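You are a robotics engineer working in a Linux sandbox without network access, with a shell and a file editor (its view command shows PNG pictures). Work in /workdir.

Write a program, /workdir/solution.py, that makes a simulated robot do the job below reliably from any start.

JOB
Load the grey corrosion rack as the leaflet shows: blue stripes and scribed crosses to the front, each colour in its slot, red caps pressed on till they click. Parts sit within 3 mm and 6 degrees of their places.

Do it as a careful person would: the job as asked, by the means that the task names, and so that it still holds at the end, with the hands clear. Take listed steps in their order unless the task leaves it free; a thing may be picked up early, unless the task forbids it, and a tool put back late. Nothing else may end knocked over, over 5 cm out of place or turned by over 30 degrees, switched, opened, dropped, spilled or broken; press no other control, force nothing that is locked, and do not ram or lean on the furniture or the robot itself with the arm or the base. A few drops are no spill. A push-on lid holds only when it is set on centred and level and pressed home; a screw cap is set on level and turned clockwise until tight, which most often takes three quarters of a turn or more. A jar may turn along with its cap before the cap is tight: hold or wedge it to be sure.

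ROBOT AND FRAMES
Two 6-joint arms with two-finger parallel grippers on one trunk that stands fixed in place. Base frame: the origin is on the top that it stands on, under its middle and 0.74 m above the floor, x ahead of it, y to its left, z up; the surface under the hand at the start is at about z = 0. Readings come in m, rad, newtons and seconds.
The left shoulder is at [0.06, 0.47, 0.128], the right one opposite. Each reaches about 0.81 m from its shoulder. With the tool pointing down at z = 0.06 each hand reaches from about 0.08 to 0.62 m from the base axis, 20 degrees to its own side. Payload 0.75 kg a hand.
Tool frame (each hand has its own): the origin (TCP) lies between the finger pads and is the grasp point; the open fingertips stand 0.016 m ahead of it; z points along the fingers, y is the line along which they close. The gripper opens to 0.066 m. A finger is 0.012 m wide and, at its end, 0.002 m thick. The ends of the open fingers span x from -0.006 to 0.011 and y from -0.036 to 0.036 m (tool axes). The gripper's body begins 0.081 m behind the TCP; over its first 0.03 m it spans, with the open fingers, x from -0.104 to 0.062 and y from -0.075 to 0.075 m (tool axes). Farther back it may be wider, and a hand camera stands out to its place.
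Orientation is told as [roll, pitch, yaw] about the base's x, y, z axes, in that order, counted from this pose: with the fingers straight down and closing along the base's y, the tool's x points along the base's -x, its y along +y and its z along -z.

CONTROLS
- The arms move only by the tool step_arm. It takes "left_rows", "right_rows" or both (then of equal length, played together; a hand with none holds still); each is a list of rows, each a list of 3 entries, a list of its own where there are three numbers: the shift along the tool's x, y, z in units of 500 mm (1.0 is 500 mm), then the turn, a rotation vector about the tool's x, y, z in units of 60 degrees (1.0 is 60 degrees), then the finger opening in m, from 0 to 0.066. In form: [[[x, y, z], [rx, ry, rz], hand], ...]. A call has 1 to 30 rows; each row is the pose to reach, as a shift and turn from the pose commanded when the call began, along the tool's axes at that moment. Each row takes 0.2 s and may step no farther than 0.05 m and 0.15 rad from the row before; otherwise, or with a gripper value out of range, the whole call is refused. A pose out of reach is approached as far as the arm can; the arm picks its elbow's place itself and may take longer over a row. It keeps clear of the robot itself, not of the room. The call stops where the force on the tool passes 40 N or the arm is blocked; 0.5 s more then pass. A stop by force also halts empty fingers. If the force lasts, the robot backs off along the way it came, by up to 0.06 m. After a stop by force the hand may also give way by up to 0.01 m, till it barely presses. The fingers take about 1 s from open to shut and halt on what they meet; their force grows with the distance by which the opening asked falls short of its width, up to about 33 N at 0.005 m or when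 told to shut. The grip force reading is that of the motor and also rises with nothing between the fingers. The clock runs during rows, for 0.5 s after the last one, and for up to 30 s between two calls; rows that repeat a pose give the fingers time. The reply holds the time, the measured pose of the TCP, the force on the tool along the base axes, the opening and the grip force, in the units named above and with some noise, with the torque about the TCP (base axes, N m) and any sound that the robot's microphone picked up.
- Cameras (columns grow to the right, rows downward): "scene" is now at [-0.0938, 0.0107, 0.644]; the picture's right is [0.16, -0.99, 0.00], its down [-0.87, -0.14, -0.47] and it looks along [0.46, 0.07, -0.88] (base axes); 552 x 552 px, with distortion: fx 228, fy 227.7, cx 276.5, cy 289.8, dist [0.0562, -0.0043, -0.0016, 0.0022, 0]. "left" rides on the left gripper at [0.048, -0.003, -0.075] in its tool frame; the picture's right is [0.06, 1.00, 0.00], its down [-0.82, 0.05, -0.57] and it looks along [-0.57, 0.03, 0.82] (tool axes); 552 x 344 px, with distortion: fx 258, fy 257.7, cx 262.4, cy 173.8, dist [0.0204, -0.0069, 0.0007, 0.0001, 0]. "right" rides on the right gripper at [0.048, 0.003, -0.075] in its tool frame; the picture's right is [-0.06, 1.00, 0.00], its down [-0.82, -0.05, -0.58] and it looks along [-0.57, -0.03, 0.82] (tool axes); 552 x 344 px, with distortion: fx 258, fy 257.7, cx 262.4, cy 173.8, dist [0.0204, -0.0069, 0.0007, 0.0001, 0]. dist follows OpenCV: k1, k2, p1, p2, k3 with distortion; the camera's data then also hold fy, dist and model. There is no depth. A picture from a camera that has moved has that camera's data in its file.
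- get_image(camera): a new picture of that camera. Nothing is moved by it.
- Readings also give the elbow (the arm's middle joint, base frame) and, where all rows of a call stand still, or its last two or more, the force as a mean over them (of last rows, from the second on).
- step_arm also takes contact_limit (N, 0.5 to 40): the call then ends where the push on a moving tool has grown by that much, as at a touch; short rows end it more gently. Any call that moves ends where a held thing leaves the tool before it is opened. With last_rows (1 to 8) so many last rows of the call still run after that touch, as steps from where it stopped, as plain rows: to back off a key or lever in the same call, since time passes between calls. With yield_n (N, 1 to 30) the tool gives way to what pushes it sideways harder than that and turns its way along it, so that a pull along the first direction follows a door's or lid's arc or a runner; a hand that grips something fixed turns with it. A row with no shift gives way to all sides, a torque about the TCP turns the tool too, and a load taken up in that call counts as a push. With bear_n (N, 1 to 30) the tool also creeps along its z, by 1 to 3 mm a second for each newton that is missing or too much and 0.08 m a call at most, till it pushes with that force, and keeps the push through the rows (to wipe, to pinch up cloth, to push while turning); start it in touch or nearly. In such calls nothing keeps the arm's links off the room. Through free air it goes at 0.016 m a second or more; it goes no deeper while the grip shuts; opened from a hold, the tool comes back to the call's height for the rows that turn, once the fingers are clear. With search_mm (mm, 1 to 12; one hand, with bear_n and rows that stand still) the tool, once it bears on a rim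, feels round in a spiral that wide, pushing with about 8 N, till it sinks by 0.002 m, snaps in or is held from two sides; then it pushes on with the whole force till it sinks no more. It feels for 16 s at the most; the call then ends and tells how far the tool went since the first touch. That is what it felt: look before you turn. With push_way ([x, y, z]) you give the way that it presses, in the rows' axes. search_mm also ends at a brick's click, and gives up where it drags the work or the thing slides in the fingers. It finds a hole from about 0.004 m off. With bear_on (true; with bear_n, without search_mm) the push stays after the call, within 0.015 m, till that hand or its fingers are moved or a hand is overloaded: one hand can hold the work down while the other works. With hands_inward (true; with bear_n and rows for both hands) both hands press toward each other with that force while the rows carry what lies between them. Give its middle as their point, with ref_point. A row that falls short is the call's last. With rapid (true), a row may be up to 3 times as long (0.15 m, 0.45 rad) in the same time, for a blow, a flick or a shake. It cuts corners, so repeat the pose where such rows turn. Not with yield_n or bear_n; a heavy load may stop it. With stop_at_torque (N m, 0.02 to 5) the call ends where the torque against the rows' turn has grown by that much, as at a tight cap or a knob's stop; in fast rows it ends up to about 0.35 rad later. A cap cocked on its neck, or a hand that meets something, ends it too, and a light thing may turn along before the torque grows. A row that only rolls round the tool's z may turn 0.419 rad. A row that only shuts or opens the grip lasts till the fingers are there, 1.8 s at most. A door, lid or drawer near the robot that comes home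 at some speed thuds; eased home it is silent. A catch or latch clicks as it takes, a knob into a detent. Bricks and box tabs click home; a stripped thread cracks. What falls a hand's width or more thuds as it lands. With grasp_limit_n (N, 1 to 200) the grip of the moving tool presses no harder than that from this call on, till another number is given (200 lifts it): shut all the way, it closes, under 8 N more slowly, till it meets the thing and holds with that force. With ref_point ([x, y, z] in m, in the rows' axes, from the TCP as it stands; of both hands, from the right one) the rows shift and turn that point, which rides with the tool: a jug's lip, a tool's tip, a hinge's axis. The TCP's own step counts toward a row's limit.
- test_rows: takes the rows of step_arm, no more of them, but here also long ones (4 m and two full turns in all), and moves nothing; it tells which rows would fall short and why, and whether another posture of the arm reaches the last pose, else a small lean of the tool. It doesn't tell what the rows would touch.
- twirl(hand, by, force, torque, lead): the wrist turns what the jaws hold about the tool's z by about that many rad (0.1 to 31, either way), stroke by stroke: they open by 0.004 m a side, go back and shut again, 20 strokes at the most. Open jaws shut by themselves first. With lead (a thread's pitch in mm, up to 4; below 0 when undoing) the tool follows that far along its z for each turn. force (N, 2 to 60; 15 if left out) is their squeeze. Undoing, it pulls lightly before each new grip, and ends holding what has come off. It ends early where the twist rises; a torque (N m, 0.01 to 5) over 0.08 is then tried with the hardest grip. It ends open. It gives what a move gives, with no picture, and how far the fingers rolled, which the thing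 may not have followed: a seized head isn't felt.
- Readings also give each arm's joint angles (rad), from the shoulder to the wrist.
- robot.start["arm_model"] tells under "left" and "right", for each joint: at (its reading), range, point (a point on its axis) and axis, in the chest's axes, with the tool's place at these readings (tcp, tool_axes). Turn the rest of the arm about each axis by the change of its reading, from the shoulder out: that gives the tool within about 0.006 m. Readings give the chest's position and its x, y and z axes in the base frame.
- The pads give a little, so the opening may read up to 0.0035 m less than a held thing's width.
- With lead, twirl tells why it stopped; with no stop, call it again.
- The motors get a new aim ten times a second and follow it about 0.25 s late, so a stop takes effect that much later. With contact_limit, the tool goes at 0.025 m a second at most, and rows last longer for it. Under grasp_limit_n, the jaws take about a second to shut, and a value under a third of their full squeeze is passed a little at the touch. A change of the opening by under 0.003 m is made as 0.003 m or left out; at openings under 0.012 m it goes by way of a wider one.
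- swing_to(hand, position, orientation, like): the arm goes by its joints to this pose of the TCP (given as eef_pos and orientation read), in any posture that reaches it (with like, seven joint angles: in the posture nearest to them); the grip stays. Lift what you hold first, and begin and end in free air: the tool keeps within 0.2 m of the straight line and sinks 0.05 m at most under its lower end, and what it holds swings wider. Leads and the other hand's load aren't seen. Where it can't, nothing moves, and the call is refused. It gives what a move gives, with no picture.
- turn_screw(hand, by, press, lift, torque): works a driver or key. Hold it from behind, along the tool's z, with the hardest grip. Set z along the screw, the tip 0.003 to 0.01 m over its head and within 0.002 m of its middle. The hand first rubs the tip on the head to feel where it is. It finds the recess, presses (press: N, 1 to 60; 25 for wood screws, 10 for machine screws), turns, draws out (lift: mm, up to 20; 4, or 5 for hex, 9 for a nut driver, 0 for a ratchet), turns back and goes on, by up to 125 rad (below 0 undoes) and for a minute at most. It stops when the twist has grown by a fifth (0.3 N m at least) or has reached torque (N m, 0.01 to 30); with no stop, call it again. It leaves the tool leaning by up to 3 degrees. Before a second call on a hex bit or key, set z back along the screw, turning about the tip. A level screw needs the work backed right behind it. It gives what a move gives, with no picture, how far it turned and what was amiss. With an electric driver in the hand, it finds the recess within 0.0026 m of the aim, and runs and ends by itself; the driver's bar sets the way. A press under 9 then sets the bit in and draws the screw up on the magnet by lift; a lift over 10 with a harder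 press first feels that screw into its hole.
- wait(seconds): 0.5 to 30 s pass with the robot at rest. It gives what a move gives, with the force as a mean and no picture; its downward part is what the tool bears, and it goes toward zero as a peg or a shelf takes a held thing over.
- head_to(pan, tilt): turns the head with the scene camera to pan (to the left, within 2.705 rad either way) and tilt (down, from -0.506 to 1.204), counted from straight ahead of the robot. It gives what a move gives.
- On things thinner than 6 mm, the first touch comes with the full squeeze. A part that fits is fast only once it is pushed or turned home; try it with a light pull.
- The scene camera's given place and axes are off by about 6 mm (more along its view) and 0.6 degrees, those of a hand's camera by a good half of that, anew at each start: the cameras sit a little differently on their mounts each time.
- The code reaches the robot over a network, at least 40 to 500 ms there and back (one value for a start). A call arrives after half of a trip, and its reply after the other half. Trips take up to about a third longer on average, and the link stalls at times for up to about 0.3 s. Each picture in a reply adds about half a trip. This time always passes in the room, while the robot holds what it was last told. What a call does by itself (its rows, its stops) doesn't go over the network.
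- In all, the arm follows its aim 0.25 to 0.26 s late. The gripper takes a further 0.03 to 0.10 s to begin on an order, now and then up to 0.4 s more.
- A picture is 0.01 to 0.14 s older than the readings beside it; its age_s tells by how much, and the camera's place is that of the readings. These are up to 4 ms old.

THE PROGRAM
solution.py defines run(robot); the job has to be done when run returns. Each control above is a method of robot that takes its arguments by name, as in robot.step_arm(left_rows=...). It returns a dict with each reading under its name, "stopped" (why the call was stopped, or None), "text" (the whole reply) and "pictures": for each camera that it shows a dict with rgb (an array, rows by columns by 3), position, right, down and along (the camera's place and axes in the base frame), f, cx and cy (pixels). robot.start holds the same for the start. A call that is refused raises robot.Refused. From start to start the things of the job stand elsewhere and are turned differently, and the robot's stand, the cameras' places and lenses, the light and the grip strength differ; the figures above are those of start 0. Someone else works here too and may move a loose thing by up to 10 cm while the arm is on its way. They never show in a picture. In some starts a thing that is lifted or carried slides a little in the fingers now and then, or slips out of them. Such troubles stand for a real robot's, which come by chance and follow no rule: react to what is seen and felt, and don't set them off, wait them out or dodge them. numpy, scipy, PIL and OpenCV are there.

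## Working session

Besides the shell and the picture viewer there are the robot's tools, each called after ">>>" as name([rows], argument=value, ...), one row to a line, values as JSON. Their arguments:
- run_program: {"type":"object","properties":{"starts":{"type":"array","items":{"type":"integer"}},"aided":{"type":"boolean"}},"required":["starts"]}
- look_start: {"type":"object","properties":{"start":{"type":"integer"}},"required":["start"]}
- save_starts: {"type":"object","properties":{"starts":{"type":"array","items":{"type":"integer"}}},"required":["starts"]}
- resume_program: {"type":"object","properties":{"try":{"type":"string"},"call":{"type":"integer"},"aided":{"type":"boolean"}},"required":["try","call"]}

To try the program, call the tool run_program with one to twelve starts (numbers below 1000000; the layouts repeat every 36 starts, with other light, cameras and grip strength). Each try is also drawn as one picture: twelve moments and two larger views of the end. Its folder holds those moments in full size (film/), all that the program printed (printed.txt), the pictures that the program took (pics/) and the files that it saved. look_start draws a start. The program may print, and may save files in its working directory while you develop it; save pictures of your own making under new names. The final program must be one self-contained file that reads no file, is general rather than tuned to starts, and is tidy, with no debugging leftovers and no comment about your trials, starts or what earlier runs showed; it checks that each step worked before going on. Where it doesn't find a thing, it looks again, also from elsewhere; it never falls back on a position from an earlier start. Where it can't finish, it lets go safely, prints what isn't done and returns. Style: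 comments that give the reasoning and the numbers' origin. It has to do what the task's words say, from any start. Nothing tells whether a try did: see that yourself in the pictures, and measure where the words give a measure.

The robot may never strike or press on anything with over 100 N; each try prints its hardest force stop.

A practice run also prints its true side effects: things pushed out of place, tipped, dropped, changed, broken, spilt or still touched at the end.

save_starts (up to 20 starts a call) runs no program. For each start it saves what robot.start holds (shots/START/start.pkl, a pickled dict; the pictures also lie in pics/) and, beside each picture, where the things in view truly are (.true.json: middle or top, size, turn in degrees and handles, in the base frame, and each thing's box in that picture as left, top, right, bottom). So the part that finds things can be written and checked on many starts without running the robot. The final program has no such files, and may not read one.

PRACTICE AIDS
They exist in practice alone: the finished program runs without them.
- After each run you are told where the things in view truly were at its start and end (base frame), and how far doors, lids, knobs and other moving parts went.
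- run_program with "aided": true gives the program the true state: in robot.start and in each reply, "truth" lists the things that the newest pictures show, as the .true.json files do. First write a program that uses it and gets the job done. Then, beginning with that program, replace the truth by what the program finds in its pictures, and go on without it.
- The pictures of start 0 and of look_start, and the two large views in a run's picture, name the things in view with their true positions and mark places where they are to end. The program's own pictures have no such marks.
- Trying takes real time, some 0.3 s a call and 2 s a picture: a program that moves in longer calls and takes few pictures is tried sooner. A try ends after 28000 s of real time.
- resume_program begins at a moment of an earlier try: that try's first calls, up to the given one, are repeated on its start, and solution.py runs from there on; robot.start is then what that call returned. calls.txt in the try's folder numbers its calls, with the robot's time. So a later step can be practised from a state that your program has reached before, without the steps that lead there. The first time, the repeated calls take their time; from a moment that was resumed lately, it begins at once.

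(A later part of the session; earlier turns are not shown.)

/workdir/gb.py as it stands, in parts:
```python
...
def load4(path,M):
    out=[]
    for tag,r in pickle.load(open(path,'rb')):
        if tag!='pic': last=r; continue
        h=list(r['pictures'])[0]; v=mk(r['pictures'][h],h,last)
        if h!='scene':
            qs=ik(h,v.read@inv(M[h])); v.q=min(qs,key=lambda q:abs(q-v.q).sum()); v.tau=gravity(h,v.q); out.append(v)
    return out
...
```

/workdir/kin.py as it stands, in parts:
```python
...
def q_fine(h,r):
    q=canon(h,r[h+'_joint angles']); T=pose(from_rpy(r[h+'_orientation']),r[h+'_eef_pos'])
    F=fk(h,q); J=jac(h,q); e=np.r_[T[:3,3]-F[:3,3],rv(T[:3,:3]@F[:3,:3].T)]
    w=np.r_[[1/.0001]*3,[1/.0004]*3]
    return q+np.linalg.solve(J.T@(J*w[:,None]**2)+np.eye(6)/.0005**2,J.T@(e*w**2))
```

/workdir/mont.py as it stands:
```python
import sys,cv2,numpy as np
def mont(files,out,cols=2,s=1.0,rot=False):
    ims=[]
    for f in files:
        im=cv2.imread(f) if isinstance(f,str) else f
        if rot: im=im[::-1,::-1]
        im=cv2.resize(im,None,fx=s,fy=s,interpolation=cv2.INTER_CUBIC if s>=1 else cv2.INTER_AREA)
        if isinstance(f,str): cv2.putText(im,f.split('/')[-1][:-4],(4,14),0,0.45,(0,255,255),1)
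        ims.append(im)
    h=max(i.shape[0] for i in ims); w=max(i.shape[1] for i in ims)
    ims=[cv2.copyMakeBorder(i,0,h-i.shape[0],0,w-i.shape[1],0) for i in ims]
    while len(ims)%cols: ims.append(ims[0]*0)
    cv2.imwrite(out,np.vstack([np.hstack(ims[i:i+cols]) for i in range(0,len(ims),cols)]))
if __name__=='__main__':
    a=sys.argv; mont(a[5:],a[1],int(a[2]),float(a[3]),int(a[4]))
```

```bash
mkdir -p /workdir/src && cd /workdir/src && cat > p1_geometry.py <<'EOF'
import cv2
import numpy as np
from scipy.spatial.transform import Rotation

MM = 0.001
DEG = np.pi / 180
UP = np.array([0.0, 0.0, 1.0])


class Trouble(Exception):
    """A step did not come out as intended; whoever catches this decides what to try next."""


# ----------------------------------------------------------------------------------------------
# Poses (4 x 4 matrices)
# ----------------------------------------------------------------------------------------------

def rot_x(a):
    c, s = np.cos(a), np.sin(a)
    return np.array([[1, 0, 0], [0, c, -s], [0, s, c]])


def rot_y(a):
    c, s = np.cos(a), np.sin(a)
    return np.array([[c, 0, s], [0, 1, 0], [-s, 0, c]])


def rot_z(a):
    c, s = np.cos(a), np.sin(a)
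    return np.array([[c, -s, 0], [s, c, 0], [0, 0, 1]])


def rot_of(vector):
    return cv2.Rodrigues(np.array(vector, float))[0]


def vector_of(R):
    return Rotation.from_matrix(R).as_rotvec()


def pose(R=np.eye(3), p=(0, 0, 0)):
    T = np.eye(4)
    T[:3, :3], T[:3, 3] = R, p
    return T


def at(x=0.0, y=0.0, z=0.0, yaw=0.0):
    return pose(rot_z(yaw), (x, y, z))


def inv(T):
    return pose(T[:3, :3].T, -T[:3, :3].T @ T[:3, 3])


def apply(T, points):
    return np.asarray(points) @ T[:3, :3].T + T[:3, 3]


def shifted(T, step):
    """T moved by a step that is given in the base frame."""
    return pose(T[:3, :3], T[:3, 3] + step)


def nudged(T, x):
    """T moved by x = (shift, rotation vector), both in T's own axes."""
    return T @ pose(rot_of(x[3:6]), x[:3])


def difference(A, B):
    """The x for which nudged(A, x) is B."""
    E = inv(A) @ B
    return np.r_[E[:3, 3], vector_of(E[:3, :3])]


def yaw_of(T):
    return np.arctan2(-T[0, 1], T[1, 1])


def unit(v):
    return np.asarray(v) / (np.linalg.norm(v) + 1e-12)


def angle(u, v):
    return np.arccos(np.clip(unit(u) @ unit(v), -1, 1))


# ----------------------------------------------------------------------------------------------
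# The arms' kinematics. Lengths and ranges are those of robot.start["arm_model"]. Of the seven
# joint readings the third never moves; the signs below make both arms follow the same formulas.
# ----------------------------------------------------------------------------------------------

SIDE = {"left": 1, "right": -1}
JOINT_SIGN = {"left": np.array([-1, 1, 1, -1, 1, -1]), "right": np.ones(6)}
JOINT_LOW = np.array([-3.054, -1.815, 0.035, -3.054, -1.833, -3.054])
JOINT_HIGH = np.array([3.054, 1.222, 3.107, 3.054, 2.199, 3.054])
UPPER_ARM = np.array([0.06, 0.0, 0.3])
FOREARM, WRIST_TO_TCP = 0.3, 0.1998
FINGERS_DOWN = np.diag([-1.0, 1.0, -1.0])


def shoulder(hand):
    return np.array([0.06, 0.47 * SIDE[hand], 0.128])


def chain(hand, q):
    """The TCP's pose, and a point and the axis of each joint."""
    base = shoulder(hand)
    R1 = rot_z(q[0])
    R2 = R1 @ rot_y(q[1])
    R3 = R2 @ rot_y(q[2])
    R5 = R3 @ rot_z(q[3]) @ rot_y(q[4])
    elbow = base + R2 @ UPPER_ARM
    wrist = elbow + R3[:, 2] * FOREARM
    tcp = pose(R5 @ rot_z(q[5]), wrist + R5[:, 2] * WRIST_TO_TCP)
    return (tcp, np.array([base, base, elbow, wrist, wrist, wrist]),
            np.array([UP, R2[:, 1], R3[:, 1], R3[:, 2], R5[:, 1], R5[:, 2]]))


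def forward(hand, q):
    return chain(hand, q)[0]


def jacobian(hand, q):
    tcp, points, axes = chain(hand, q)
    return np.vstack([np.cross(axes, tcp[:3, 3] - points).T, axes.T])


def postures(hand, T):
    """The two elbow-up joint sets (wrist bent either way) that reach T, limits not checked."""
    wrist = T[:3, 3] - T[:3, 2] * WRIST_TO_TCP - shoulder(hand)
    out, upper = np.hypot(wrist[0], wrist[1]), np.linalg.norm(UPPER_ARM)
    cosine = (wrist @ wrist - upper ** 2 - FOREARM ** 2) / (2 * upper * FOREARM)
    if abs(cosine) > 1:
        return []
    bend, crank = np.arccos(cosine), np.arctan2(UPPER_ARM[0], UPPER_ARM[2])
    q1 = np.arctan2(wrist[1], wrist[0])
    q2 = (np.arctan2(out, wrist[2]) - crank
          - np.arctan2(FOREARM * np.sin(bend), upper + FOREARM * cosine))
    M = (rot_z(q1) @ rot_y(q2 + bend + crank)).T @ T[:3, :3]
    return [np.array([q1, q2, bend + crank, np.arctan2(s * M[1, 2], s * M[0, 2]),
                      s * np.arccos(np.clip(M[2, 2], -1, 1)),
                      np.arctan2(s * M[2, 1], -s * M[2, 0])]) for s in (1, -1)]


def tool_pose(p, yaw=0.0, tilt=0.0, spin=0.0):
    """Fingers down, then tilted to point towards the direction yaw, then spun about themselves."""
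    return pose(rot_z(yaw) @ rot_y(-tilt) @ FINGERS_DOWN @ rot_z(spin), p)


def gravity_torque(hand, q):
    """Torque of the links' weight on each joint (masses as published for this type of arm)."""
    tcp, points, axes = chain(hand, q)
    base, elbow, wrist = points[0], points[2], points[3]
    links = [(0.79, base + 0.68 * (elbow - base)), (0.32, elbow + 0.35 * (wrist - elbow)),
             (0.41, elbow + 0.84 * (wrist - elbow)), (0.115, wrist + 0.047 * tcp[:3, 2]),
             (0.85, wrist + 0.125 * tcp[:3, 2] - 0.017 * tcp[:3, 0])]
    torque = np.zeros(6)
    for n, (mass, centre) in enumerate(links, 2):
        arm = centre - points[:n]
        torque[:n] += 9.81 * mass * (arm[:, 0] * axes[:n, 1] - arm[:, 1] * axes[:n, 0])
    return torque
EOF
cat > p2_arm.py <<'EOF'
from p1_geometry import *


# ----------------------------------------------------------------------------------------------
# Moving one arm precisely in spite of its soft joints
# ----------------------------------------------------------------------------------------------

# Each joint behaves like a spring with dry friction: it rests below its aim in proportion to the
# gravity torque, and trails it by a fixed band in the direction in which it last turned. The
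# figures (rad per N m, rad) come from comparing aims with joint readings; what they miss is
# learnt move by move as the arm's "bias".
SAG = np.array([0, 2.2, 1.6, 0, 0, 0]) * 1e-3
BAND = np.array([1.5, 6, 10, 4, 5, 2]) * 1e-3
BAND_PER_TORQUE = np.array([0, 1.3, 0, 0, 0, 0]) * 1e-3
STIFFNESS = np.array([43, 265, 227, 10.45, 37.1, 10.4])       # N m per rad
WIDE_OPEN = 0.066


class Arm:
    def __init__(self, robot, hand):
        self.robot, self.hand = robot, hand
        # Calibration: joint offsets, joint flex per N m, camera mount error, shift of the base.
        self.errors = np.zeros(21)
        self.read(robot.start)
        self.aim = self.q.copy()
        self.bias = np.zeros(6)
        self.opening = WIDE_OPEN

    def read(self, reply):
        """Take in the readings. The TCP's pose has more digits than the joints, so use both."""
        get = lambda name: np.array(reply[f"{self.hand}_{name}"], float)
        q = get("joint angles")[[0, 1, 3, 4, 5, 6]] * JOINT_SIGN[self.hand]
        R = Rotation.from_euler("xyz", get("orientation")).as_matrix() @ FINGERS_DOWN
        T = forward(self.hand, q)
        weight = 1 / np.repeat([1e-4, 4e-4], 3)
        miss = np.r_[get("eef_pos") - T[:3, 3], vector_of(R @ T[:3, :3].T)] * weight
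        J = jacobian(self.hand, q) * weight[:, None]
        self.q = q + np.linalg.solve(J.T @ J + np.eye(6) / 5e-4 ** 2, J.T @ miss)
        self.gap, self.squeeze = float(get("opening")), float(get("grip_force"))
        self.force, self.reply = get("ft_force"), reply

    def true_pose(self, q, errors=None):
        e = self.errors if errors is None else errors
        return shifted(forward(self.hand, q + e[:6] + e[6:12] * gravity_torque(self.hand, q)),
                       e[18:21])

    @property
    def tcp(self):
        return self.true_pose(self.q)

    def solutions(self, T, margin=0.05):
        """Joint readings at which the TCP truly is at T."""
        e = self.errors
        found = [q - e[:6] for q in postures(self.hand, shifted(T, -e[18:21]))]
        return [q - e[6:12] * gravity_torque(self.hand, q) for q in found
                if np.all(q > JOINT_LOW + margin) and np.all(q < JOINT_HIGH - margin)]

    def solve(self, T, near):
        found = [q for q in self.solutions(T, 0.02) if np.abs(q - near).max() < 1.0]
        if not found:
            raise Trouble(f"the {self.hand} arm cannot reach that far")
        return min(found, key=lambda q: np.abs(q - near).sum())

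    def lag(self, q):
        """Where the joints rest relative to their aim, and the friction band round that."""
        torque = gravity_torque(self.hand, q)
        return SAG * torque + self.bias, BAND + BAND_PER_TORQUE * np.abs(torque)

    def send(self, aims, openings=None, **options):
        """One call of step_arm that takes the motors through the given aims."""
        start = forward(self.hand, self.aim)
        openings = [self.opening] * len(aims) if openings is None else openings
        steps = [difference(start, forward(self.hand, q)) for q in aims]
        rows = [[list(x[:3] / 0.5), list(x[3:] / (60 * DEG)), float(w)]
                for x, w in zip(steps, openings)]
        self.read(self.robot.step_arm(**{self.hand + "_rows": rows}, **options))
        self.aim, self.opening = aims[-1], openings[-1]
        if self.reply["stopped"]:
            self.aim = self.q - self.lag(self.q)[0]

    def aims_for(self, path):
        """Aims that lead each joint by its friction band, so that the joints follow the path."""
        sag, band = self.lag(self.q)
        lead = (self.aim - self.q + sag) / band
        aims, before = [], self.q
        for q in path:
            sag, band = self.lag(q)
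            turn = (q - before) / 0.0015
            lead = np.where(np.abs(turn) > 0.3, np.clip(lead + 2 * turn, -1, 1), lead)
            aims.append(q - sag + band * lead)
            before = q
        return aims, lead

    def follow(self, path, learn=True, opening=None, **options):
        start = self.q
        aims, lead = self.aims_for(path)
        for k in range(0, len(aims), 30):
            part = aims[k:k + 30]
            self.send(part, None if opening is None else [opening] * len(part), **options)
            if self.reply["stopped"]:
                return
        if learn:
            moved = np.abs(path[-1] - start) > 0.004
            self.bias += 0.6 * np.clip(self.q - path[-1], -0.005, 0.005) * moved

    def line(self, T, step=0.012, **options):
        """Straight to T, in steps of at most `step` per row that shorten towards the end."""
        start = self.tcp
        x = difference(start, T)
        rows = int(max(np.linalg.norm(x[:3]) / step, np.linalg.norm(x[3:]) / 0.08) * 1.4) + 2
        path = [self.q]
        for s in np.arange(1, rows + 1) / rows:
            path.append(self.solve(nudged(start, x * (1 - (1 - s) ** 1.4)), path[-1]))
        self.follow(path[1:], **options)

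    def swing(self, q, opening=None):
        """Through free air by the joints."""
        sag, band = self.lag(q)
        aim = q - sag + band * np.clip((q - self.q) / 0.01, -1, 1)
        T = forward(self.hand, aim)
        self.read(self.robot.swing_to(
            hand=self.hand, position=list(T[:3, 3]),
            orientation=list(Rotation.from_matrix(T[:3, :3] @ FINGERS_DOWN).as_euler("xyz")),
            like=list(np.insert(aim * JOINT_SIGN[self.hand], 2, 0.0))))
        self.aim = aim

    def fingers(self, opening, rows=3, **options):
        self.send([self.aim] * rows, [opening] * rows, **options)
EOF
cd /workdir && cat > ex.py <<'EOF'
import sys; sys.path[:0]=['/workdir','/workdir/src']
from p2_arm import *
import pickle,time
np.set_printoptions(precision=2,suppress=True,linewidth=190)
A0=np.array([[0.0185,-0.0027,0.0017,-0.0505,0.0286,-0.0243],[0.,0.0001,0.0004,-0.0022,-0.003,-0.],[-0.0027,0.0004,-0.0033,0.0002,0.0029,0.0015],[-0.0143,-0.0074,0.0052,0.0388,0.0289,-0.0159],[0.,0.0003,-0.0003,0.0005,-0.0033,-0.],[-0.,-0.0026,0.002,-0.0107,-0.003,-0.0029]])
class X:
    def __init__(s,robot):
        s.robot=robot; s.L=Arm(robot,'left'); s.R=Arm(robot,'right'); s.log=[]
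        a=pickle.load(open('/workdir/v/a0.pkl','rb')); s.L.errors[:18]=a[:18]; s.R.errors[:18]=a[18:]
    def swing(s,a,T): a.swing(a.solutions(T)[0]); s.rep(a,T,'swing')
    def rep(s,a,T,tag):
        t=a.tcp; txt=a.reply['text']; snd=[l for l in txt.split('\n') if 'sound' in l.lower() or 'click' in l.lower() or 'thud' in l.lower()]
        print(f"{tag:10s} t={a.reply['clock']:.1f} err",(t[:3,3]-T[:3,3])*1e3,vector_of(t[:3,:3]@T[:3,:3].T)*1e3,'F',a.force,f'gap {a.gap*1e3:.1f} sq {a.squeeze:.1f}',a.reply['stopped'] or '',*snd)
    def line(s,a,T,tag='line',**k): a.line(T,**k); s.rep(a,T,tag)
    def pic(s,a,tag):
        p=s.robot.get_image(camera=a.hand)['pictures'][a.hand]; s.log.append(dict(tag=tag,pic=p,q=a.q,tcp=a.tcp,hand=a.hand,gap=a.gap)); pickle.dump(s.log,open('log.pkl','wb'))
EOF
python3 -c "
import pickle
V,d,a,M=pickle.load(open('v/L5.pkl','rb')); pickle.dump(a,open('v/a0.pkl','wb')); print(d)"
cat > solution.py <<'EOF'
import sys; sys.path[:0]=['/workdir']
from ex import *
def run(robot):
    x=X(robot); R=x.R; L=x.L
    x.swing(L,tool_pose((.25,.55,.28)))
    tilt=.45
    P=np.array([.1523,-.2934,.08]); G=tool_pose(P,1.0,tilt)
    x.swing(R,shifted(G,UP*.12)); R.fingers(.035)
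    x.line(R,shifted(G,UP*.05)); x.pic(R,'pre'); x.line(R,G); x.line(R,G); x.pic(R,'at')
    R.fingers(0,rows=5,grasp_limit_n=20); x.rep(R,G,'shut'); print(R.reply['text']); x.pic(R,'shut')
    rel=inv(R.tcp)@at(P[0],P[1],.01); rel[1,3]=0
    x.line(R,shifted(G,UP*.03)); x.line(R,shifted(G,UP*.12),step=.03); x.pic(R,'held')
    S=at(.4242,.0593,.0225); D=S@inv(rel)
    x.swing(R,shifted(D,UP*.08)); x.line(R,shifted(D,UP*.045)); x.pic(R,'hover'); x.line(R,shifted(D,UP*.03)); x.pic(R,'hover')
    for dx,dy in ((0,0),(1,0),(-1,0),(0,1),(0,-1),(2,0),(-2,0),(0,2),(0,-2),(3,0),(-3,0),(0,0)):
        E=shifted(D,(dx*MM,dy*MM,0)); print(dx,dy)
        x.line(R,shifted(E,UP*.04),'up'); x.line(R,shifted(E,UP*.029),'near',step=.005); x.line(R,shifted(E,UP*.019),'in',step=.003)
    x.pic(R,'in'); x.line(R,shifted(D,UP*.008),'deep',step=.003); x.line(R,shifted(D,-UP*.003),'deep',step=.003);  x.line(R,shifted(D,-UP*.006),'deep',step=.003,learn=False); x.pic(R,'deep')
    R.fingers(.03); x.line(R,shifted(D,UP*.06)); x.pic(R,'done')
EOF
```

```text
[ 3.12052476e+02  2.11503193e+02  2.32648348e+01 -7.17935410e+01
 -5.80497788e+00  1.26917430e+02  3.99603759e+00  2.85077868e+01
  7.02588100e+01  1.11988155e+02  3.49940146e+01  1.71589271e+01
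  1.23459178e+01  2.75349381e+01  1.13367144e+01  6.38449629e+00
  2.54328022e+01  2.00000000e+00  3.54236140e+02  9.43343682e+01
  3.53899289e-01  2.71079337e+00]
```

>>> run_program(starts=[0])

```text
start 0: the program ran to its end; ended at 120 s after 62 calls; force stops 0; side effects: none; picture: runs/009_start0/film.png
truly, at the start (base frame, m): slotted bar middle [0.429, 0.463, 0.011], turned -95.0 degrees; slotted bar middle [0.513, 0.424, 0.011], turned -92.0 degrees; scribed panel middle [0.277, 0.519, 0.051], turned -68.0 degrees; scribed panel middle [0.218, 0.496, 0.051], turned -68.0 degrees; scribed panel middle [0.322, 0.408, 0.051], turned -68.0 degrees; scribed panel middle [0.262, 0.384, 0.051], turned -68.0 degrees; scribed panel middle [0.344, 0.352, 0.051], turned -68.0 degrees; scribed panel middle [0.284, 0.328, 0.051], turned -68.0 degrees; scribed panel middle [0.299, 0.464, 0.051], turned -68.0 degrees; scribed panel middle [0.24, 0.44, 0.051], turned -68.0 degrees; rod sample middle [0.163, -0.244, 0.057], turned -95.0 degrees; measuring tube middle [0.328, -0.185, 0.06], turned -95.0 degrees; fog funnel middle [0.218, -0.155, 0.046], turned 176.0 degrees; rod sample middle [0.159, -0.294, 0.057], turned -95.0 degrees; measuring tube middle [0.32, -0.28, 0.06], turned -95.0 degrees; fog funnel middle [0.475, -0.324, 0.036], turned -47.0 degrees
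truly, at the end (base frame, m): slotted bar middle [0.429, 0.463, 0.011], turned -95.0 degrees; slotted bar middle [0.513, 0.424, 0.011], turned -92.0 degrees; scribed panel middle [0.277, 0.519, 0.051], turned -68.0 degrees; scribed panel middle [0.218, 0.496, 0.051], turned -68.0 degrees; scribed panel middle [0.322, 0.408, 0.051], turned -68.0 degrees; scribed panel middle [0.262, 0.384, 0.051], turned -68.0 degrees; scribed panel middle [0.344, 0.352, 0.051], turned -68.0 degrees; scribed panel middle [0.284, 0.328, 0.051], turned -68.0 degrees; scribed panel middle [0.299, 0.464, 0.051], turned -68.0 degrees; scribed panel middle [0.24, 0.44, 0.051], turned -68.0 degrees; rod sample middle [0.162, -0.244, 0.057], turned -95.0 degrees; measuring tube middle [0.328, -0.185, 0.06], turned -95.0 degrees; fog funnel middle [0.218, -0.155, 0.046], turned 176.0 degrees; rod sample middle [0.43, 0.06, 0.07], turned -89.0 degrees; measuring tube middle [0.32, -0.28, 0.06], turned -95.0 degrees; fog funnel middle [0.475, -0.324, 0.036], turned -47.0 degrees
9 
2 0
up         t=65.3 err [-1.59 -0.03 -3.03] [-5.17  6.68  0.15] F [ -9.7 -15.8  -4.8] gap 11.5 sq 18.8 
near       t=67.1 err [ 0.81 -0.65  1.62] [ 5.72 -3.1  -2.62] F [13.6 19.3  0.9] gap 11.5 sq 19.0 
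in         t=69.6 err [-0.48 -0.1  -2.61] [ 1.54  1.26 -1.35] F [0.7 3.  2.9] gap 11.5 sq 19.2 
-2 0
up         t=71.5 err [ 1.77 -0.63  3.71] [ 2.89 -2.45  2.43] F [ 0.6  1.2 -5.8] gap 11.5 sq 19.3 
near       t=73.7 err [ 0.56 -1.09 -0.53] [ 0.4  -2.94 -0.66] F [10.3 13.2 -0.6] gap 11.5 sq 18.8 
in         t=75.9 err [ 0.99 -1.14 -3.15] [-7.49  3.81 -3.82] F [ 0.4 -0.6  2.4] gap 11.5 sq 19.5 
0 2
up         t=77.8 err [-1.68  0.73 -1.19] [-3.87  2.83 -1.11] F [-10.  -15.   -5.3] gap 11.5 sq 18.7 
near       t=79.5 err [-0.45  0.33  1.79] [ 1.99  2.69 -2.93] F [12.4 20.1  0.8] gap 11.5 sq 18.3 
in         t=82.0 err [0.55 0.57 8.45] [15.82 -6.16 -4.77] F [11.4 16.8  3.5] gap 11.5 sq 18.9 
0 -2
up         t=83.7 err [-0.07 -0.16  3.37] [ 7.57 -2.88 -2.2 ] F [ 2.9  4.9 -5. ] gap 11.5 sq 20.0 
near       t=85.8 err [ 0.07  0.16 -3.58] [-2.68  0.21  3.19] F [0.9 2.  4.4] gap 11.5 sq 19.0 
in         t=87.7 err [-0.66 -0.1   2.44] [ 5.52 -3.13  2.14] F [ 9.6 16.6 -1.5] gap 11.5 sq 19.0 
3 0
up         t=89.7 err [-0.06 -1.11  0.32] [-5.29 -3.99 -0.32] F [-10.1 -15.6  -5.1] gap 11.5 sq 18.5 
near       t=91.7 err [ 0.01  0.39 -0.88] [-1.14 -1.98 -0.8 ] F [1.9 2.5 3.2] gap 11.5 sq 19.7 
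in         t=94.0 err [1.35 1.98 8.27] [14.4  -7.37 -2.35] F [ 7.9 11.4  8.1] gap 11.5 sq 19.2 
-3 0
up         t=95.6 err [ 1.25 -0.65  3.26] [ 4.55 -2.94 -1.57] F [ 3.6  3.9 -5.9] gap 11.5 sq 19.1 
near       t=97.8 err [-0.06  0.61 -1.96] [-1.05 -1.67  1.47] F [-2.  -2.8  5.4] gap 11.5 sq 18.8 
in         t=99.8 err [0.23 0.7  8.11] [ 8.38 -7.33 -0.72] F [ 9.8 13.3  6.8] gap 11.5 sq 19.2 
0 0
up         t=101.5 err [-1.22  0.53 -2.31] [-1.93  5.98  1.63] F [-10.7 -16.   -5.3] gap 11.5 sq 19.0 
near       t=103.3 err [ 0.09 -0.11  2.95] [-0.15 -1.66 -0.72] F [11.2 16.   1.3] gap 11.5 sq 18.7 
in         t=105.9 err [0.65 0.04 3.24] [ 4.68 -6.98 -1.54] F [12.3 18.6  0.4] gap 11.5 sq 19.3 
deep       t=109.3 err [ 0.44 -0.38 -2.44] [ 1.23  1.88 -4.67] F [2.4 2.7 2.7] gap 11.5 sq 18.8 
deep       t=111.6 err [1.25 1.16 4.11] [ 9.15 -5.87  2.21] F [ 0.7 -0.2  6.4] gap 11.5 sq 18.4 
deep       t=113.5 err [1.35 1.18 7.07] [14.08 -9.15  1.76] F [ 4.   6.4 13.7] gap 11.5 sq 19.0 
line       t=119.2 err [ 0.35 -1.48 -1.3 ] [-4.57  0.67 -0.08] F [-10.6 -16.1  -4.6] gap 29.5 sq 0.1
```

```bash
cd /workdir && head -75 runs/009_start0/printed.txt | cut -c1-200; python3 -c "
import pickle,sys
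from mont import mont
L=pickle.load(open('runs/009_start0/log.pkl','rb'))
print([e['tag'] for e in L])
mont([L[i]['pic']['rgb'][::-1,::-1,::-1].copy() for i in (1,3,5,8)],'v/a.png',2,1.4)
"
```

```text
swing      t=2.1 err [-0.07  0.11 -1.08] [ 0.   -0.22  0.39] F [5.3 1.5 4.4] gap 66.0 sq 0.1 
swing      t=4.7 err [ 0.51 -0.77 -0.45] [-2.07  2.54 -3.09] F [2.1 2.3 4.5] gap 66.0 sq 0.0 
line       t=9.6 err [-0.19 -0.3  -1.28] [-7.9   0.51 -3.24] F [-1.8 -0.4  3.9] gap 35.0 sq 0.2 
line       t=12.8 err [-0.26 -0.64 -0.9 ] [-7.62  4.35  1.48] F [-0.7  0.5  4.5] gap 35.0 sq 0.0 
line       t=14.2 err [-0.1  -0.06  0.95] [ 4.89 -6.73  2.2 ] F [2.8 2.9 3.4] gap 35.0 sq 0.1 
shut       t=18.2 err [-0.26  0.01  0.78] [ 6.6  -7.63  9.  ] F [-0.2  1.1  2.2] gap 11.5 sq 18.9 
clock: 18.2
left_eef_pos: [0.2527, 0.5579, 0.2787]
left_orientation: [0.059, -0.007, -0.033]
left_ft_force: [3.0, 1.1, 1.9]
left_mean force: [2.78, 0.82, 1.7]
left_wrist_torque: [-0.06, 0.05, -0.01]
left_opening: 0.066
left_grip_force: 0.1
left_joint angles: [-0.38, -0.49, 0.0, 1.868, -0.052, 1.733, -0.424]
left_elbow: [-0.0221, 0.437, 0.4208]
right_eef_pos: [0.1557, -0.2886, 0.0835]
right_orientation: [-0.028, -0.489, 1.042]
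right_ft_force: [-0.2, 1.1, 2.2]
right_mean force: [1.07, 2.57, 1.72]
right_wrist_torque: [-0.11, -0.09, 0.01]
right_opening: 0.0115
right_grip_force: 18.9
right_joint angles: [1.175, -0.738, 0.0, 2.758, -0.15, 0.648, 0.237]
right_elbow: [-0.001, -0.616, 0.3899]
right joints allow a turn about the tool's z of: [2.793, -3.316]
chest position: [0.0, 0.0001, 0.1279]
chest axes: [[1.0, 0.0, 0.0], [0.0, 1.0, 0.0], [0.0, 0.0, 1.0]]
head pan, tilt: [0.161, 1.084]
line       t=21.0 err [-0.94  0.08  0.99] [12.01  0.05  6.16] F [-0.2  1.6 -6. ] gap 11.5 sq 19.0 
line       t=23.4 err [-2.15  1.27 -1.01] [-3.84  7.1   4.11] F [ 0.  -2.9 -5.9] gap 11.5 sq 19.1 
swing      t=27.6 err [ 0.89  0.07 -1.91] [-2.55  5.41  2.43] F [-11.6 -15.7  -6.2] gap 11.5 sq 19.0 
line       t=29.6 err [ 1.27 -0.59  1.65] [-1.55 -3.3  -3.57] F [13.1 19.1  2.2] gap 11.5 sq 19.4 
line       t=31.9 err [0.41 0.55 2.5 ] [ 7.51 -4.72  2.35] F [ 9.8 14.2 -0.9] gap 11.5 sq 19.0 
0 0
up         t=34.1 err [ 0.99  0.35 -3.51] [-4.15 -1.63  3.89] F [-4.4 -5.8 -1.7] gap 11.5 sq 19.3 
near       t=36.0 err [-1.1   0.83  2.38] [2.99 3.52 2.03] F [ 8.7 15.1 -0.2] gap 11.5 sq 19.2 
in         t=38.4 err [ 0.22 -0.3   3.64] [ 7.55 -2.62 -0.53] F [10.8 16.2  0.9] gap 11.5 sq 18.9 
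1 0
up         t=40.4 err [-0.55 -0.55 -2.05] [-7.27  4.28 -6.04] F [-10.2 -15.3  -4.4] gap 11.5 sq 18.8 
near       t=42.2 err [-1.67  0.    0.92] [ 2.95  1.78 -0.15] F [13.1 20.5  1. ] gap 11.5 sq 18.8 
in         t=44.6 err [-0.37 -0.39 -5.62] [-5.37  6.56 -1.49] F [ -6.2 -10.4  -1.7] gap 11.5 sq 19.1 
-1 0
up         t=46.8 err [ 1.88 -1.01  5.17] [-2.96 -4.36  0.89] F [ 4.   5.2 -4.7] gap 11.5 sq 18.9 
near       t=48.9 err [ 1.17 -0.42  4.47] [ 4.57 -6.08 -2.16] F [12.4 18.3  0. ] gap 11.5 sq 19.0 
in         t=51.5 err [ 0.18 -1.79 -5.  ] [-9.33  7.22 -4.63] F [-3.1 -7.1 -0.1] gap 11.5 sq 19.3 
0 1
up         t=53.6 err [-0.38  0.87  2.39] [ 2.26 -1.03  1.07] F [-10.2 -15.2  -4.7] gap 11.5 sq 18.9 
near       t=55.5 err [-0.66  0.7   3.75] [ 7.52 -2.55 -0.5 ] F [12.5 19.5  0.7] gap 11.5 sq 19.2 
in         t=58.1 err [0.28 1.92 8.32] [16.5  -7.31 -1.45] F [ 2.7  2.8 11.2] gap 11.5 sq 19.4 
0 -1
up         t=59.7 err [  0.52  -0.86 -10.25] [-10.51   7.54  -0.21] F [-4.9 -6.  -3.1] gap 11.5 sq 18.5 
near       t=61.1 err [ 0.3  -1.17  1.71] [-3.03  1.51 -0.52] F [12.7 17.3  0.9] gap 11.5 sq 19.4 
in         t=63.6 err [ 0.66 -0.02  7.16] [ 7.66 -6.91 -2.74] F [11.6 17.7  2.5] gap 11.5 sq 18.9 
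2 0
up         t=65.3 err [-1.59 -0.03 -3.03] [-5.17  6.68  0.15] F [ -9.7 -15.8  -4.8] gap 11.5 sq 18.8 
near       t=67.1 err [ 0.81 -0.65  1.62] [ 5.72 -3.1  -2.62] F [13.6 19.3  0.9] gap 11.5 sq 19.0 
in         t=69.6 err [-0.48 -0.1  -2.61] [ 1.54  1.26 -1.35] F [0.7 3.  2.9] gap 11.5 sq 19.2 
-2 0
up         t=71.5 err [ 1.77 -0.63  3.71] [ 2.89 -2.45  2.43] F [ 0.6  1.2 -5.8] gap 11.5 sq 19.3 
near       t=73.7 err [ 0.56 -1.09 -0.53] [ 0.4  -2.94 -0.66] F [10.3 13.2 -0.6] gap 11.5 sq 18.8 
in         t=75.9 err [ 0.99 -1.14 -3.15] [-7.49  3.81 -3.82] F [ 0.4 -0.6  2.4] gap 11.5 sq 19.5 
0 2
up         t=77.8 err [-1.68  0.73 -1.19] [-3.87  2.83 -1.11] F [-10.  -15.   -5.3] gap 11.5 sq 18.7 
near       t=79.5 err [-0.45  0.33  1.79] [ 1.99  2.69 -2.93] F [12.4 20.1  0.8] gap 11.5 sq 18.3 
in         t=82.0 err [0.55 0.57 8.45] [15.82 -6.16 -4.77] F [11.4 16.8  3.5] gap 11.5 sq 18.9 
0 -2
up         t=83.7 err [-0.07 -0.16  3.37] [ 7.57 -2.88 -2.2 ] F [ 2.9  4.9 -5. ] gap 11.5 sq 20.0 
near       t=85.8 err [ 0.07  0.16 -3.58] [-2.68  0.21  3.19] F [0.9 2.  4.4] gap 11.5 sq 19.0 
in         t=87.7 err [-0.66 -0.1   2.44] [ 5.52 -3.13  2.14] F [ 9.6 16.6 -1.5] gap 11.5 sq 19.0 
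3 0
up         t=89.7 err [-0.06 -1.11  0.32] [-5.29 -3.99 -0.32] F [-10.1 -15.6  -5.1] gap 11.5 sq 18.5 
near       t=91.7 err [ 0.01  0.39 -0.88] [-1.14 -1.98 -0.8 ] F [1.9 2.5 3.2] gap 11.5 sq 19.7 
in         t=94.0 err [1.35 1.98 8.27] [14.4  -7.37 -2.35] F [ 7.9 11.4  8.1] gap 11.5 sq 19.2 
-3 0
['pre', 'at', 'shut', 'held', 'hover', 'hover', 'in', 'deep', 'done']
```

View /workdir/v/a.png

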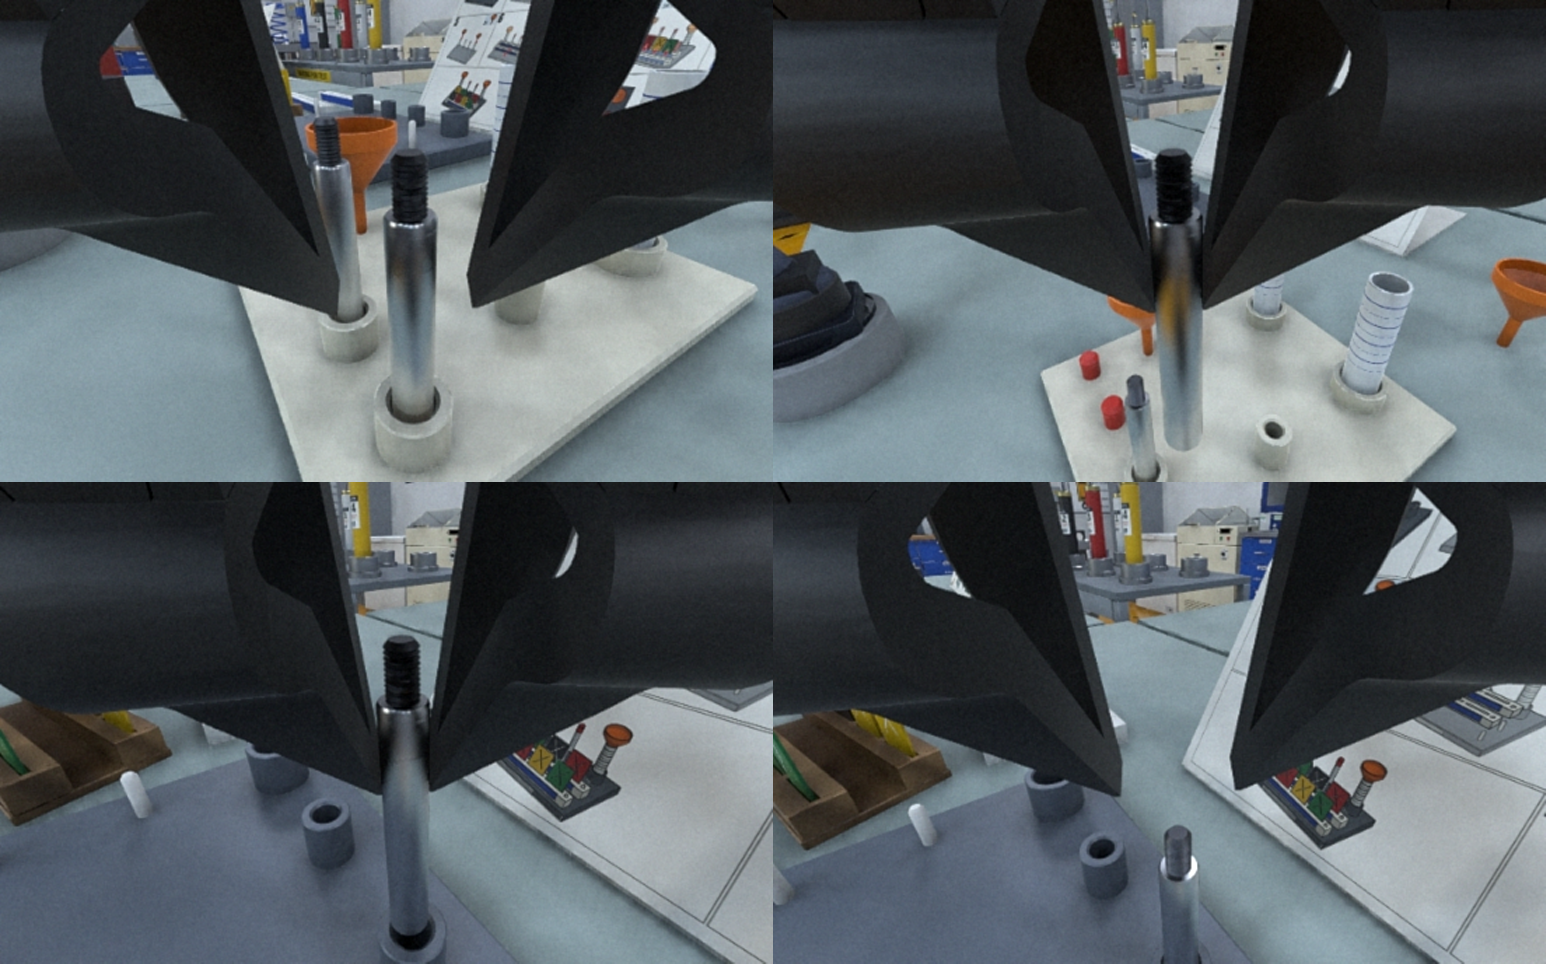

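```bash
cd /workdir && cat > solution.py <<'EOF'
import sys; sys.path[:0]=['/workdir']
from ex import *
def run(robot):
    x=X(robot); R=x.R; L=x.L; rng=np.random.default_rng(1); log=[]
    def both(path,tag):
        rows={}
        for a in (L,R):
            s=forward(a.hand,a.aim); st=[difference(s,forward(a.hand,a.aim+d)) for d in path]
            rows[a.hand+'_rows']=[[list(v[:3]/.5),list(v[3:]/(60*DEG)),.066] for v in st]
        r=robot.step_arm(**rows)
        for a in (L,R):
            log.append(dict(h=a.hand,tag=tag,aims=[a.aim+d for d in path],t=r['clock'],F=r[a.hand+'_ft_force'],T=r[a.hand+'_wrist_torque'])); a.aim=a.aim+path[-1]; a.read(r); log[-1]['q']=a.q
    for p,t in (((.42,.12,.25),.45),((.3,.3,.2),0),((.5,.15,.2),.9)):
        x.swing(L,tool_pose(p,-.8,t)); x.swing(R,tool_pose(np.array(p)*(1,-1,1),.8,t))
        both([np.zeros(6)],'reset'); tot=np.zeros(6)
        for k in range(40):
            d=rng.normal(size=6)*rng.choice([.004,.012,.03],6)-.3*tot
            if rng.random()<.2: d*=0
            tot+=d; n=rng.integers(1,6); n=max(n,int(abs(d).sum()/.08)+1); hold=rng.choice([0,0,2,5])
            both([d*(i+1)/n for i in range(n)]+[d]*hold,'m')
    pickle.dump(log,open('dyn.pkl','wb'))
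EOF
```

```text
(no output)
```

>>> run_program(starts=[0])

```text
start 0: the program ran to its end; ended at 253 s after 129 calls; force stops 0; side effects: none; picture: runs/010_start0/film.png
truly, at the start (base frame, m): slotted bar middle [0.429, 0.463, 0.011], turned -95.0 degrees; slotted bar middle [0.513, 0.424, 0.011], turned -92.0 degrees; scribed panel middle [0.277, 0.519, 0.051], turned -68.0 degrees; scribed panel middle [0.218, 0.496, 0.051], turned -68.0 degrees; scribed panel middle [0.322, 0.408, 0.051], turned -68.0 degrees; scribed panel middle [0.262, 0.384, 0.051], turned -68.0 degrees; scribed panel middle [0.344, 0.352, 0.051], turned -68.0 degrees; scribed panel middle [0.284, 0.328, 0.051], turned -68.0 degrees; scribed panel middle [0.299, 0.464, 0.051], turned -68.0 degrees; scribed panel middle [0.24, 0.44, 0.051], turned -68.0 degrees; rod sample middle [0.163, -0.244, 0.057], turned -95.0 degrees; measuring tube middle [0.328, -0.185, 0.06], turned -95.0 degrees; fog funnel middle [0.218, -0.155, 0.046], turned 176.0 degrees; rod sample middle [0.159, -0.294, 0.057], turned -95.0 degrees; measuring tube middle [0.32, -0.28, 0.06], turned -95.0 degrees; fog funnel middle [0.475, -0.324, 0.036], turned -47.0 degrees
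truly, at the end (base frame, m): slotted bar middle [0.429, 0.463, 0.011], turned -95.0 degrees; slotted bar middle [0.513, 0.424, 0.011], turned -92.0 degrees; scribed panel middle [0.277, 0.519, 0.051], turned -68.0 degrees; scribed panel middle [0.218, 0.496, 0.051], turned -68.0 degrees; scribed panel middle [0.322, 0.408, 0.051], turned -68.0 degrees; scribed panel middle [0.262, 0.384, 0.051], turned -68.0 degrees; scribed panel middle [0.344, 0.352, 0.051], turned -68.0 degrees; scribed panel middle [0.284, 0.328, 0.051], turned -68.0 degrees; scribed panel middle [0.299, 0.464, 0.051], turned -68.0 degrees; scribed panel middle [0.24, 0.44, 0.051], turned -68.0 degrees; rod sample middle [0.163, -0.244, 0.057], turned -95.0 degrees; measuring tube middle [0.328, -0.185, 0.06], turned -95.0 degrees; fog funnel middle [0.218, -0.155, 0.046], turned 176.0 degrees; rod sample middle [0.159, -0.294, 0.057], turned -95.0 degrees; measuring tube middle [0.32, -0.28, 0.06], turned -95.0 degrees; fog funnel middle [0.475, -0.324, 0.036], turned -47.0 degrees
swing      t=1.9 err [ 0.5   0.02 -0.63] [2.11 1.99 1.78] F [-6.4  6.5 -3.5] gap 66.0 sq 0.1 
swing      t=4.0 err [ 0.22  0.95 -2.02] [-4.59  2.31  4.72] F [-5.6 -6.2 -2.6] gap 66.0 sq 0.0 
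swing      t=81.6 err [-0.88 -0.23 -0.49] [ 1.88 -0.69 -2.07] F [ 5.9 -4.3  0.5] gap 66.0 sq 0.0 
swing      t=83.5 err [-0.73 -0.96 -0.09] [-5.   -4.12  4.07] F [6.9 5.4 0.8] gap 66.0 sq 0.0 
swing      t=169.4 err [ 0.39  0.06 -1.46] [2.12 3.22 0.22] F [-7.6  4.9 -1.1] gap 66.0 sq 0.1 
swing      t=171.8 err [ 1.08 -1.1  -1.86] [-0.38  4.19 -4.72] F [-7.2 -5.6 -1. ] gap 66.0 sq 0.1
```

```bash
cd /workdir && cat > dynplot.py <<'EOF'
from ex import *
L=pickle.load(open('runs/010_start0/dyn.pkl','rb'))
im=np.full((700,1500,3),255,np.uint8)
for j in range(6):
    ox,oy=(j%3)*500+250,(j//3)*350+175
    cv2.line(im,(ox-240,oy),(ox+240,oy),(200,200,200)); cv2.line(im,(ox,oy-170),(ox,oy+170),(200,200,200))
    for k in (-10,10,-20,20): cv2.line(im,(ox-240,oy+k*8),(ox+240,oy+k*8),(235,235,235)); cv2.line(im,(ox+k*6,oy-170),(ox+k*6,oy+170),(235,235,235))
    cv2.putText(im,f'j{j+1}',(ox-240,oy-150),0,.6,(0,0,0))
    for h in SIDE:
        E=[e for e in L if e['h']==h]
        for n,(a,b) in enumerate(zip(E,E[1:])):
            if b['tag']=='reset': continue
            sag=SAG*gravity_torque(h,b['q'])
            x=(b['aims'][-1]+sag-a['q'])[j]*1e3; y=(b['aims'][-1]+sag-b['q'])[j]*1e3
            cv2.circle(im,(int(ox+np.clip(x,-40,40)*6),int(oy-y*8)),2 if h=='left' else 3,[(0,0,255),(0,160,0),(255,0,0)][(n+1)//41],-1 if h=='left' else 1)
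cv2.imwrite('v/a.png',im)
EOF
python3 dynplot.py
```

```text
(no output)
```

View /workdir/v/a.png

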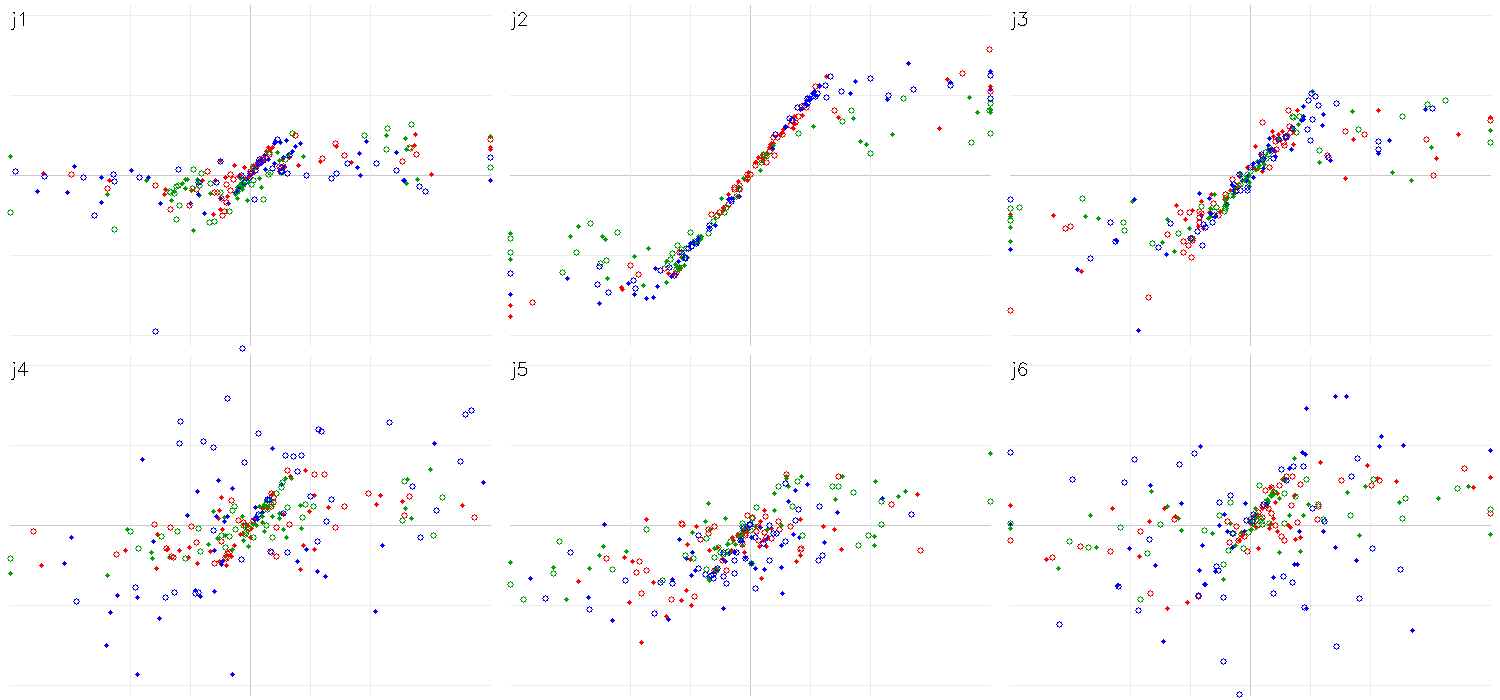

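```bash
cd /workdir && cat > dynplot2.py <<'EOF'
from ex import *
L=pickle.load(open('runs/010_start0/dyn.pkl','rb'))
for j in (1,2):
  print('joint',j+1)
  rows=[]
  for h in ('right',):
    E=[e for e in L if e['h']==h]
    for n,(a,b) in enumerate(zip(E,E[1:])):
        if b['tag']=='reset' or n>80: continue
        g=gravity_torque(h,b['q']); sag=SAG*g
        tau=-jacobian(h,b['q']).T@np.r_[b['F'],b['T']]
        dq=(b['q']-a['q'])*1e3
        A=np.array(b['aims']); nmove=1+int((np.abs(np.diff(A,axis=0)).sum(1)>0).sum())
        if abs(dq[j])>4: rows.append((n//41,dq[j],(b['aims'][-1]+sag-b['q'])[j]*1e3,tau[j],g[j],nmove,len(A)-nmove,dq[3-j]))
  print('post dq lag tau g nmove nhold dq_other'); print(np.array(sorted(rows,key=lambda r:(r[0],r[1]))).round(1))
EOF
python3 dynplot2.py
```

```text
joint 2
post dq lag tau g nmove nhold dq_other
[[  0.  -68.7 -12.4  -0.2   7.1   4.    0.    1.5]
 [  0.  -20.3 -15.9  -2.1   7.3   4.    0.   -6.9]
 [  0.   -8.6 -11.3  -1.5   7.5   5.    2.   -3.8]
 [  0.   -6.2 -12.4  -2.7   7.5   3.    0.   -5.3]
 [  0.    6.1   8.1  -1.3   7.4   4.    0.   -1.1]
 [  0.   22.8  12.7   1.7   7.2   2.    5.    2.4]
 [  0.   24.3  15.7   1.2   7.4   2.    0.   30.6]
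 [  0.   33.4  10.5   0.2   7.6   3.    5.   -0.3]
 [  1.  -43.3  -7.9  -1.1   4.1   4.    0.   -1.8]
 [  1.  -39.8  -9.7  -0.2   4.3   3.    2.   60.7]
 [  1.  -20.6  -6.1   0.    4.2   3.    5.    8.5]
 [  1.  -19.2  -9.7   0.1   4.2   3.    0.   18. ]
 [  1.  -19.  -12.2  -0.5   4.4   1.    0.   -0.3]
 [  1.  -14.8  -7.2  -0.9   4.1   5.    2.   -4.6]
 [  1.  -13.7 -11.1  -1.4   4.3   2.    0.  -15.1]
 [  1.  -13.2 -10.6  -1.3   4.3   3.    5.  -14.1]
 [  1.    8.8   6.7   0.1   4.3   4.    2.   -0.7]
 [  1.    8.8   8.1   0.6   4.4   3.    5.    0.1]
 [  1.   16.    9.5   1.1   4.3   1.    0.    2.5]
 [  1.   17.4   2.7  -0.7   4.6   3.    0.   -4.1]
 [  1.   31.8   8.1   0.7   4.4   4.    2.    0.7]
 [  1.   32.8   4.1   0.9   4.4   4.    5.   20.8]
 [  1.   40.6   8.9   0.8   4.5   3.    0.   12.4]
 [  1.   62.7   5.2  -0.4   4.4   4.    5.   -7.7]]
joint 3
post dq lag tau g nmove nhold dq_other
[[  0.  -25.2 -16.9  -1.3   4.8   2.    5.   -0.7]
 [  0.  -24.1  -6.7  -2.6   4.8   5.    2.    0. ]
 [  0.  -23.4  -6.5  -3.3   4.8   1.    0.   -0. ]
 [  0.   -6.9  -4.7  -1.1   4.8   4.    0.  -20.3]
 [  0.   -6.3  -7.4  -2.6   4.8   1.    0.   -0.2]
 [  0.   -5.3  -4.7  -1.9   4.8   3.    0.   -6.2]
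 [  0.   -4.5   6.5   2.1   4.8   4.    0.    1.6]
 [  0.   10.4   2.4   3.3   4.8   3.    0.   -0.1]
 [  0.   10.4   5.5   2.8   4.8   4.    5.   -1.4]
 [  0.   14.    5.1   2.6   4.8   3.    0.   -0.5]
 [  0.   24.9   4.4   2.7   4.8   5.    0.    1.1]
 [  0.   30.6  -0.1   1.1   4.8   2.    0.   24.3]
 [  0.   50.9   6.8   2.5   4.8   2.    0.   -0.3]
 [  1.  -56.9  -5.6  -1.3   4.4   3.    0.   -2.5]
 [  1.  -37.3  -4.2  -0.9   4.4   2.    0.   -2.1]
 [  1.  -34.4  -4.1  -0.3   4.4   5.    0.   -2.8]
 [  1.  -25.1  -2.9  -1.6   4.4   3.    0.   -0.4]
 [  1.  -15.1  -5.9  -1.4   4.3   2.    0.  -13.7]
 [  1.  -14.1  -6.9  -1.    4.3   3.    5.  -13.2]
 [  1.   -7.7  -8.6  -2.2   4.2   4.    5.   62.7]
 [  1.   -4.6  -7.3  -1.5   4.3   5.    2.  -14.8]
 [  1.   -4.1  -4.   -1.9   4.3   3.    0.   17.4]
 [  1.    8.5   3.    2.4   4.2   3.    5.  -20.6]
 [  1.   12.4   5.7   1.    4.3   3.    0.   40.6]
 [  1.   18.    7.3   2.5   4.3   3.    0.  -19.2]
 [  1.   20.8   8.8   0.9   4.2   4.    5.   32.8]
 [  1.   23.3   9.3   1.2   4.3   1.    5.    0.5]
 [  1.   60.7   4.    2.3   4.3   3.    2.  -39.8]]
```

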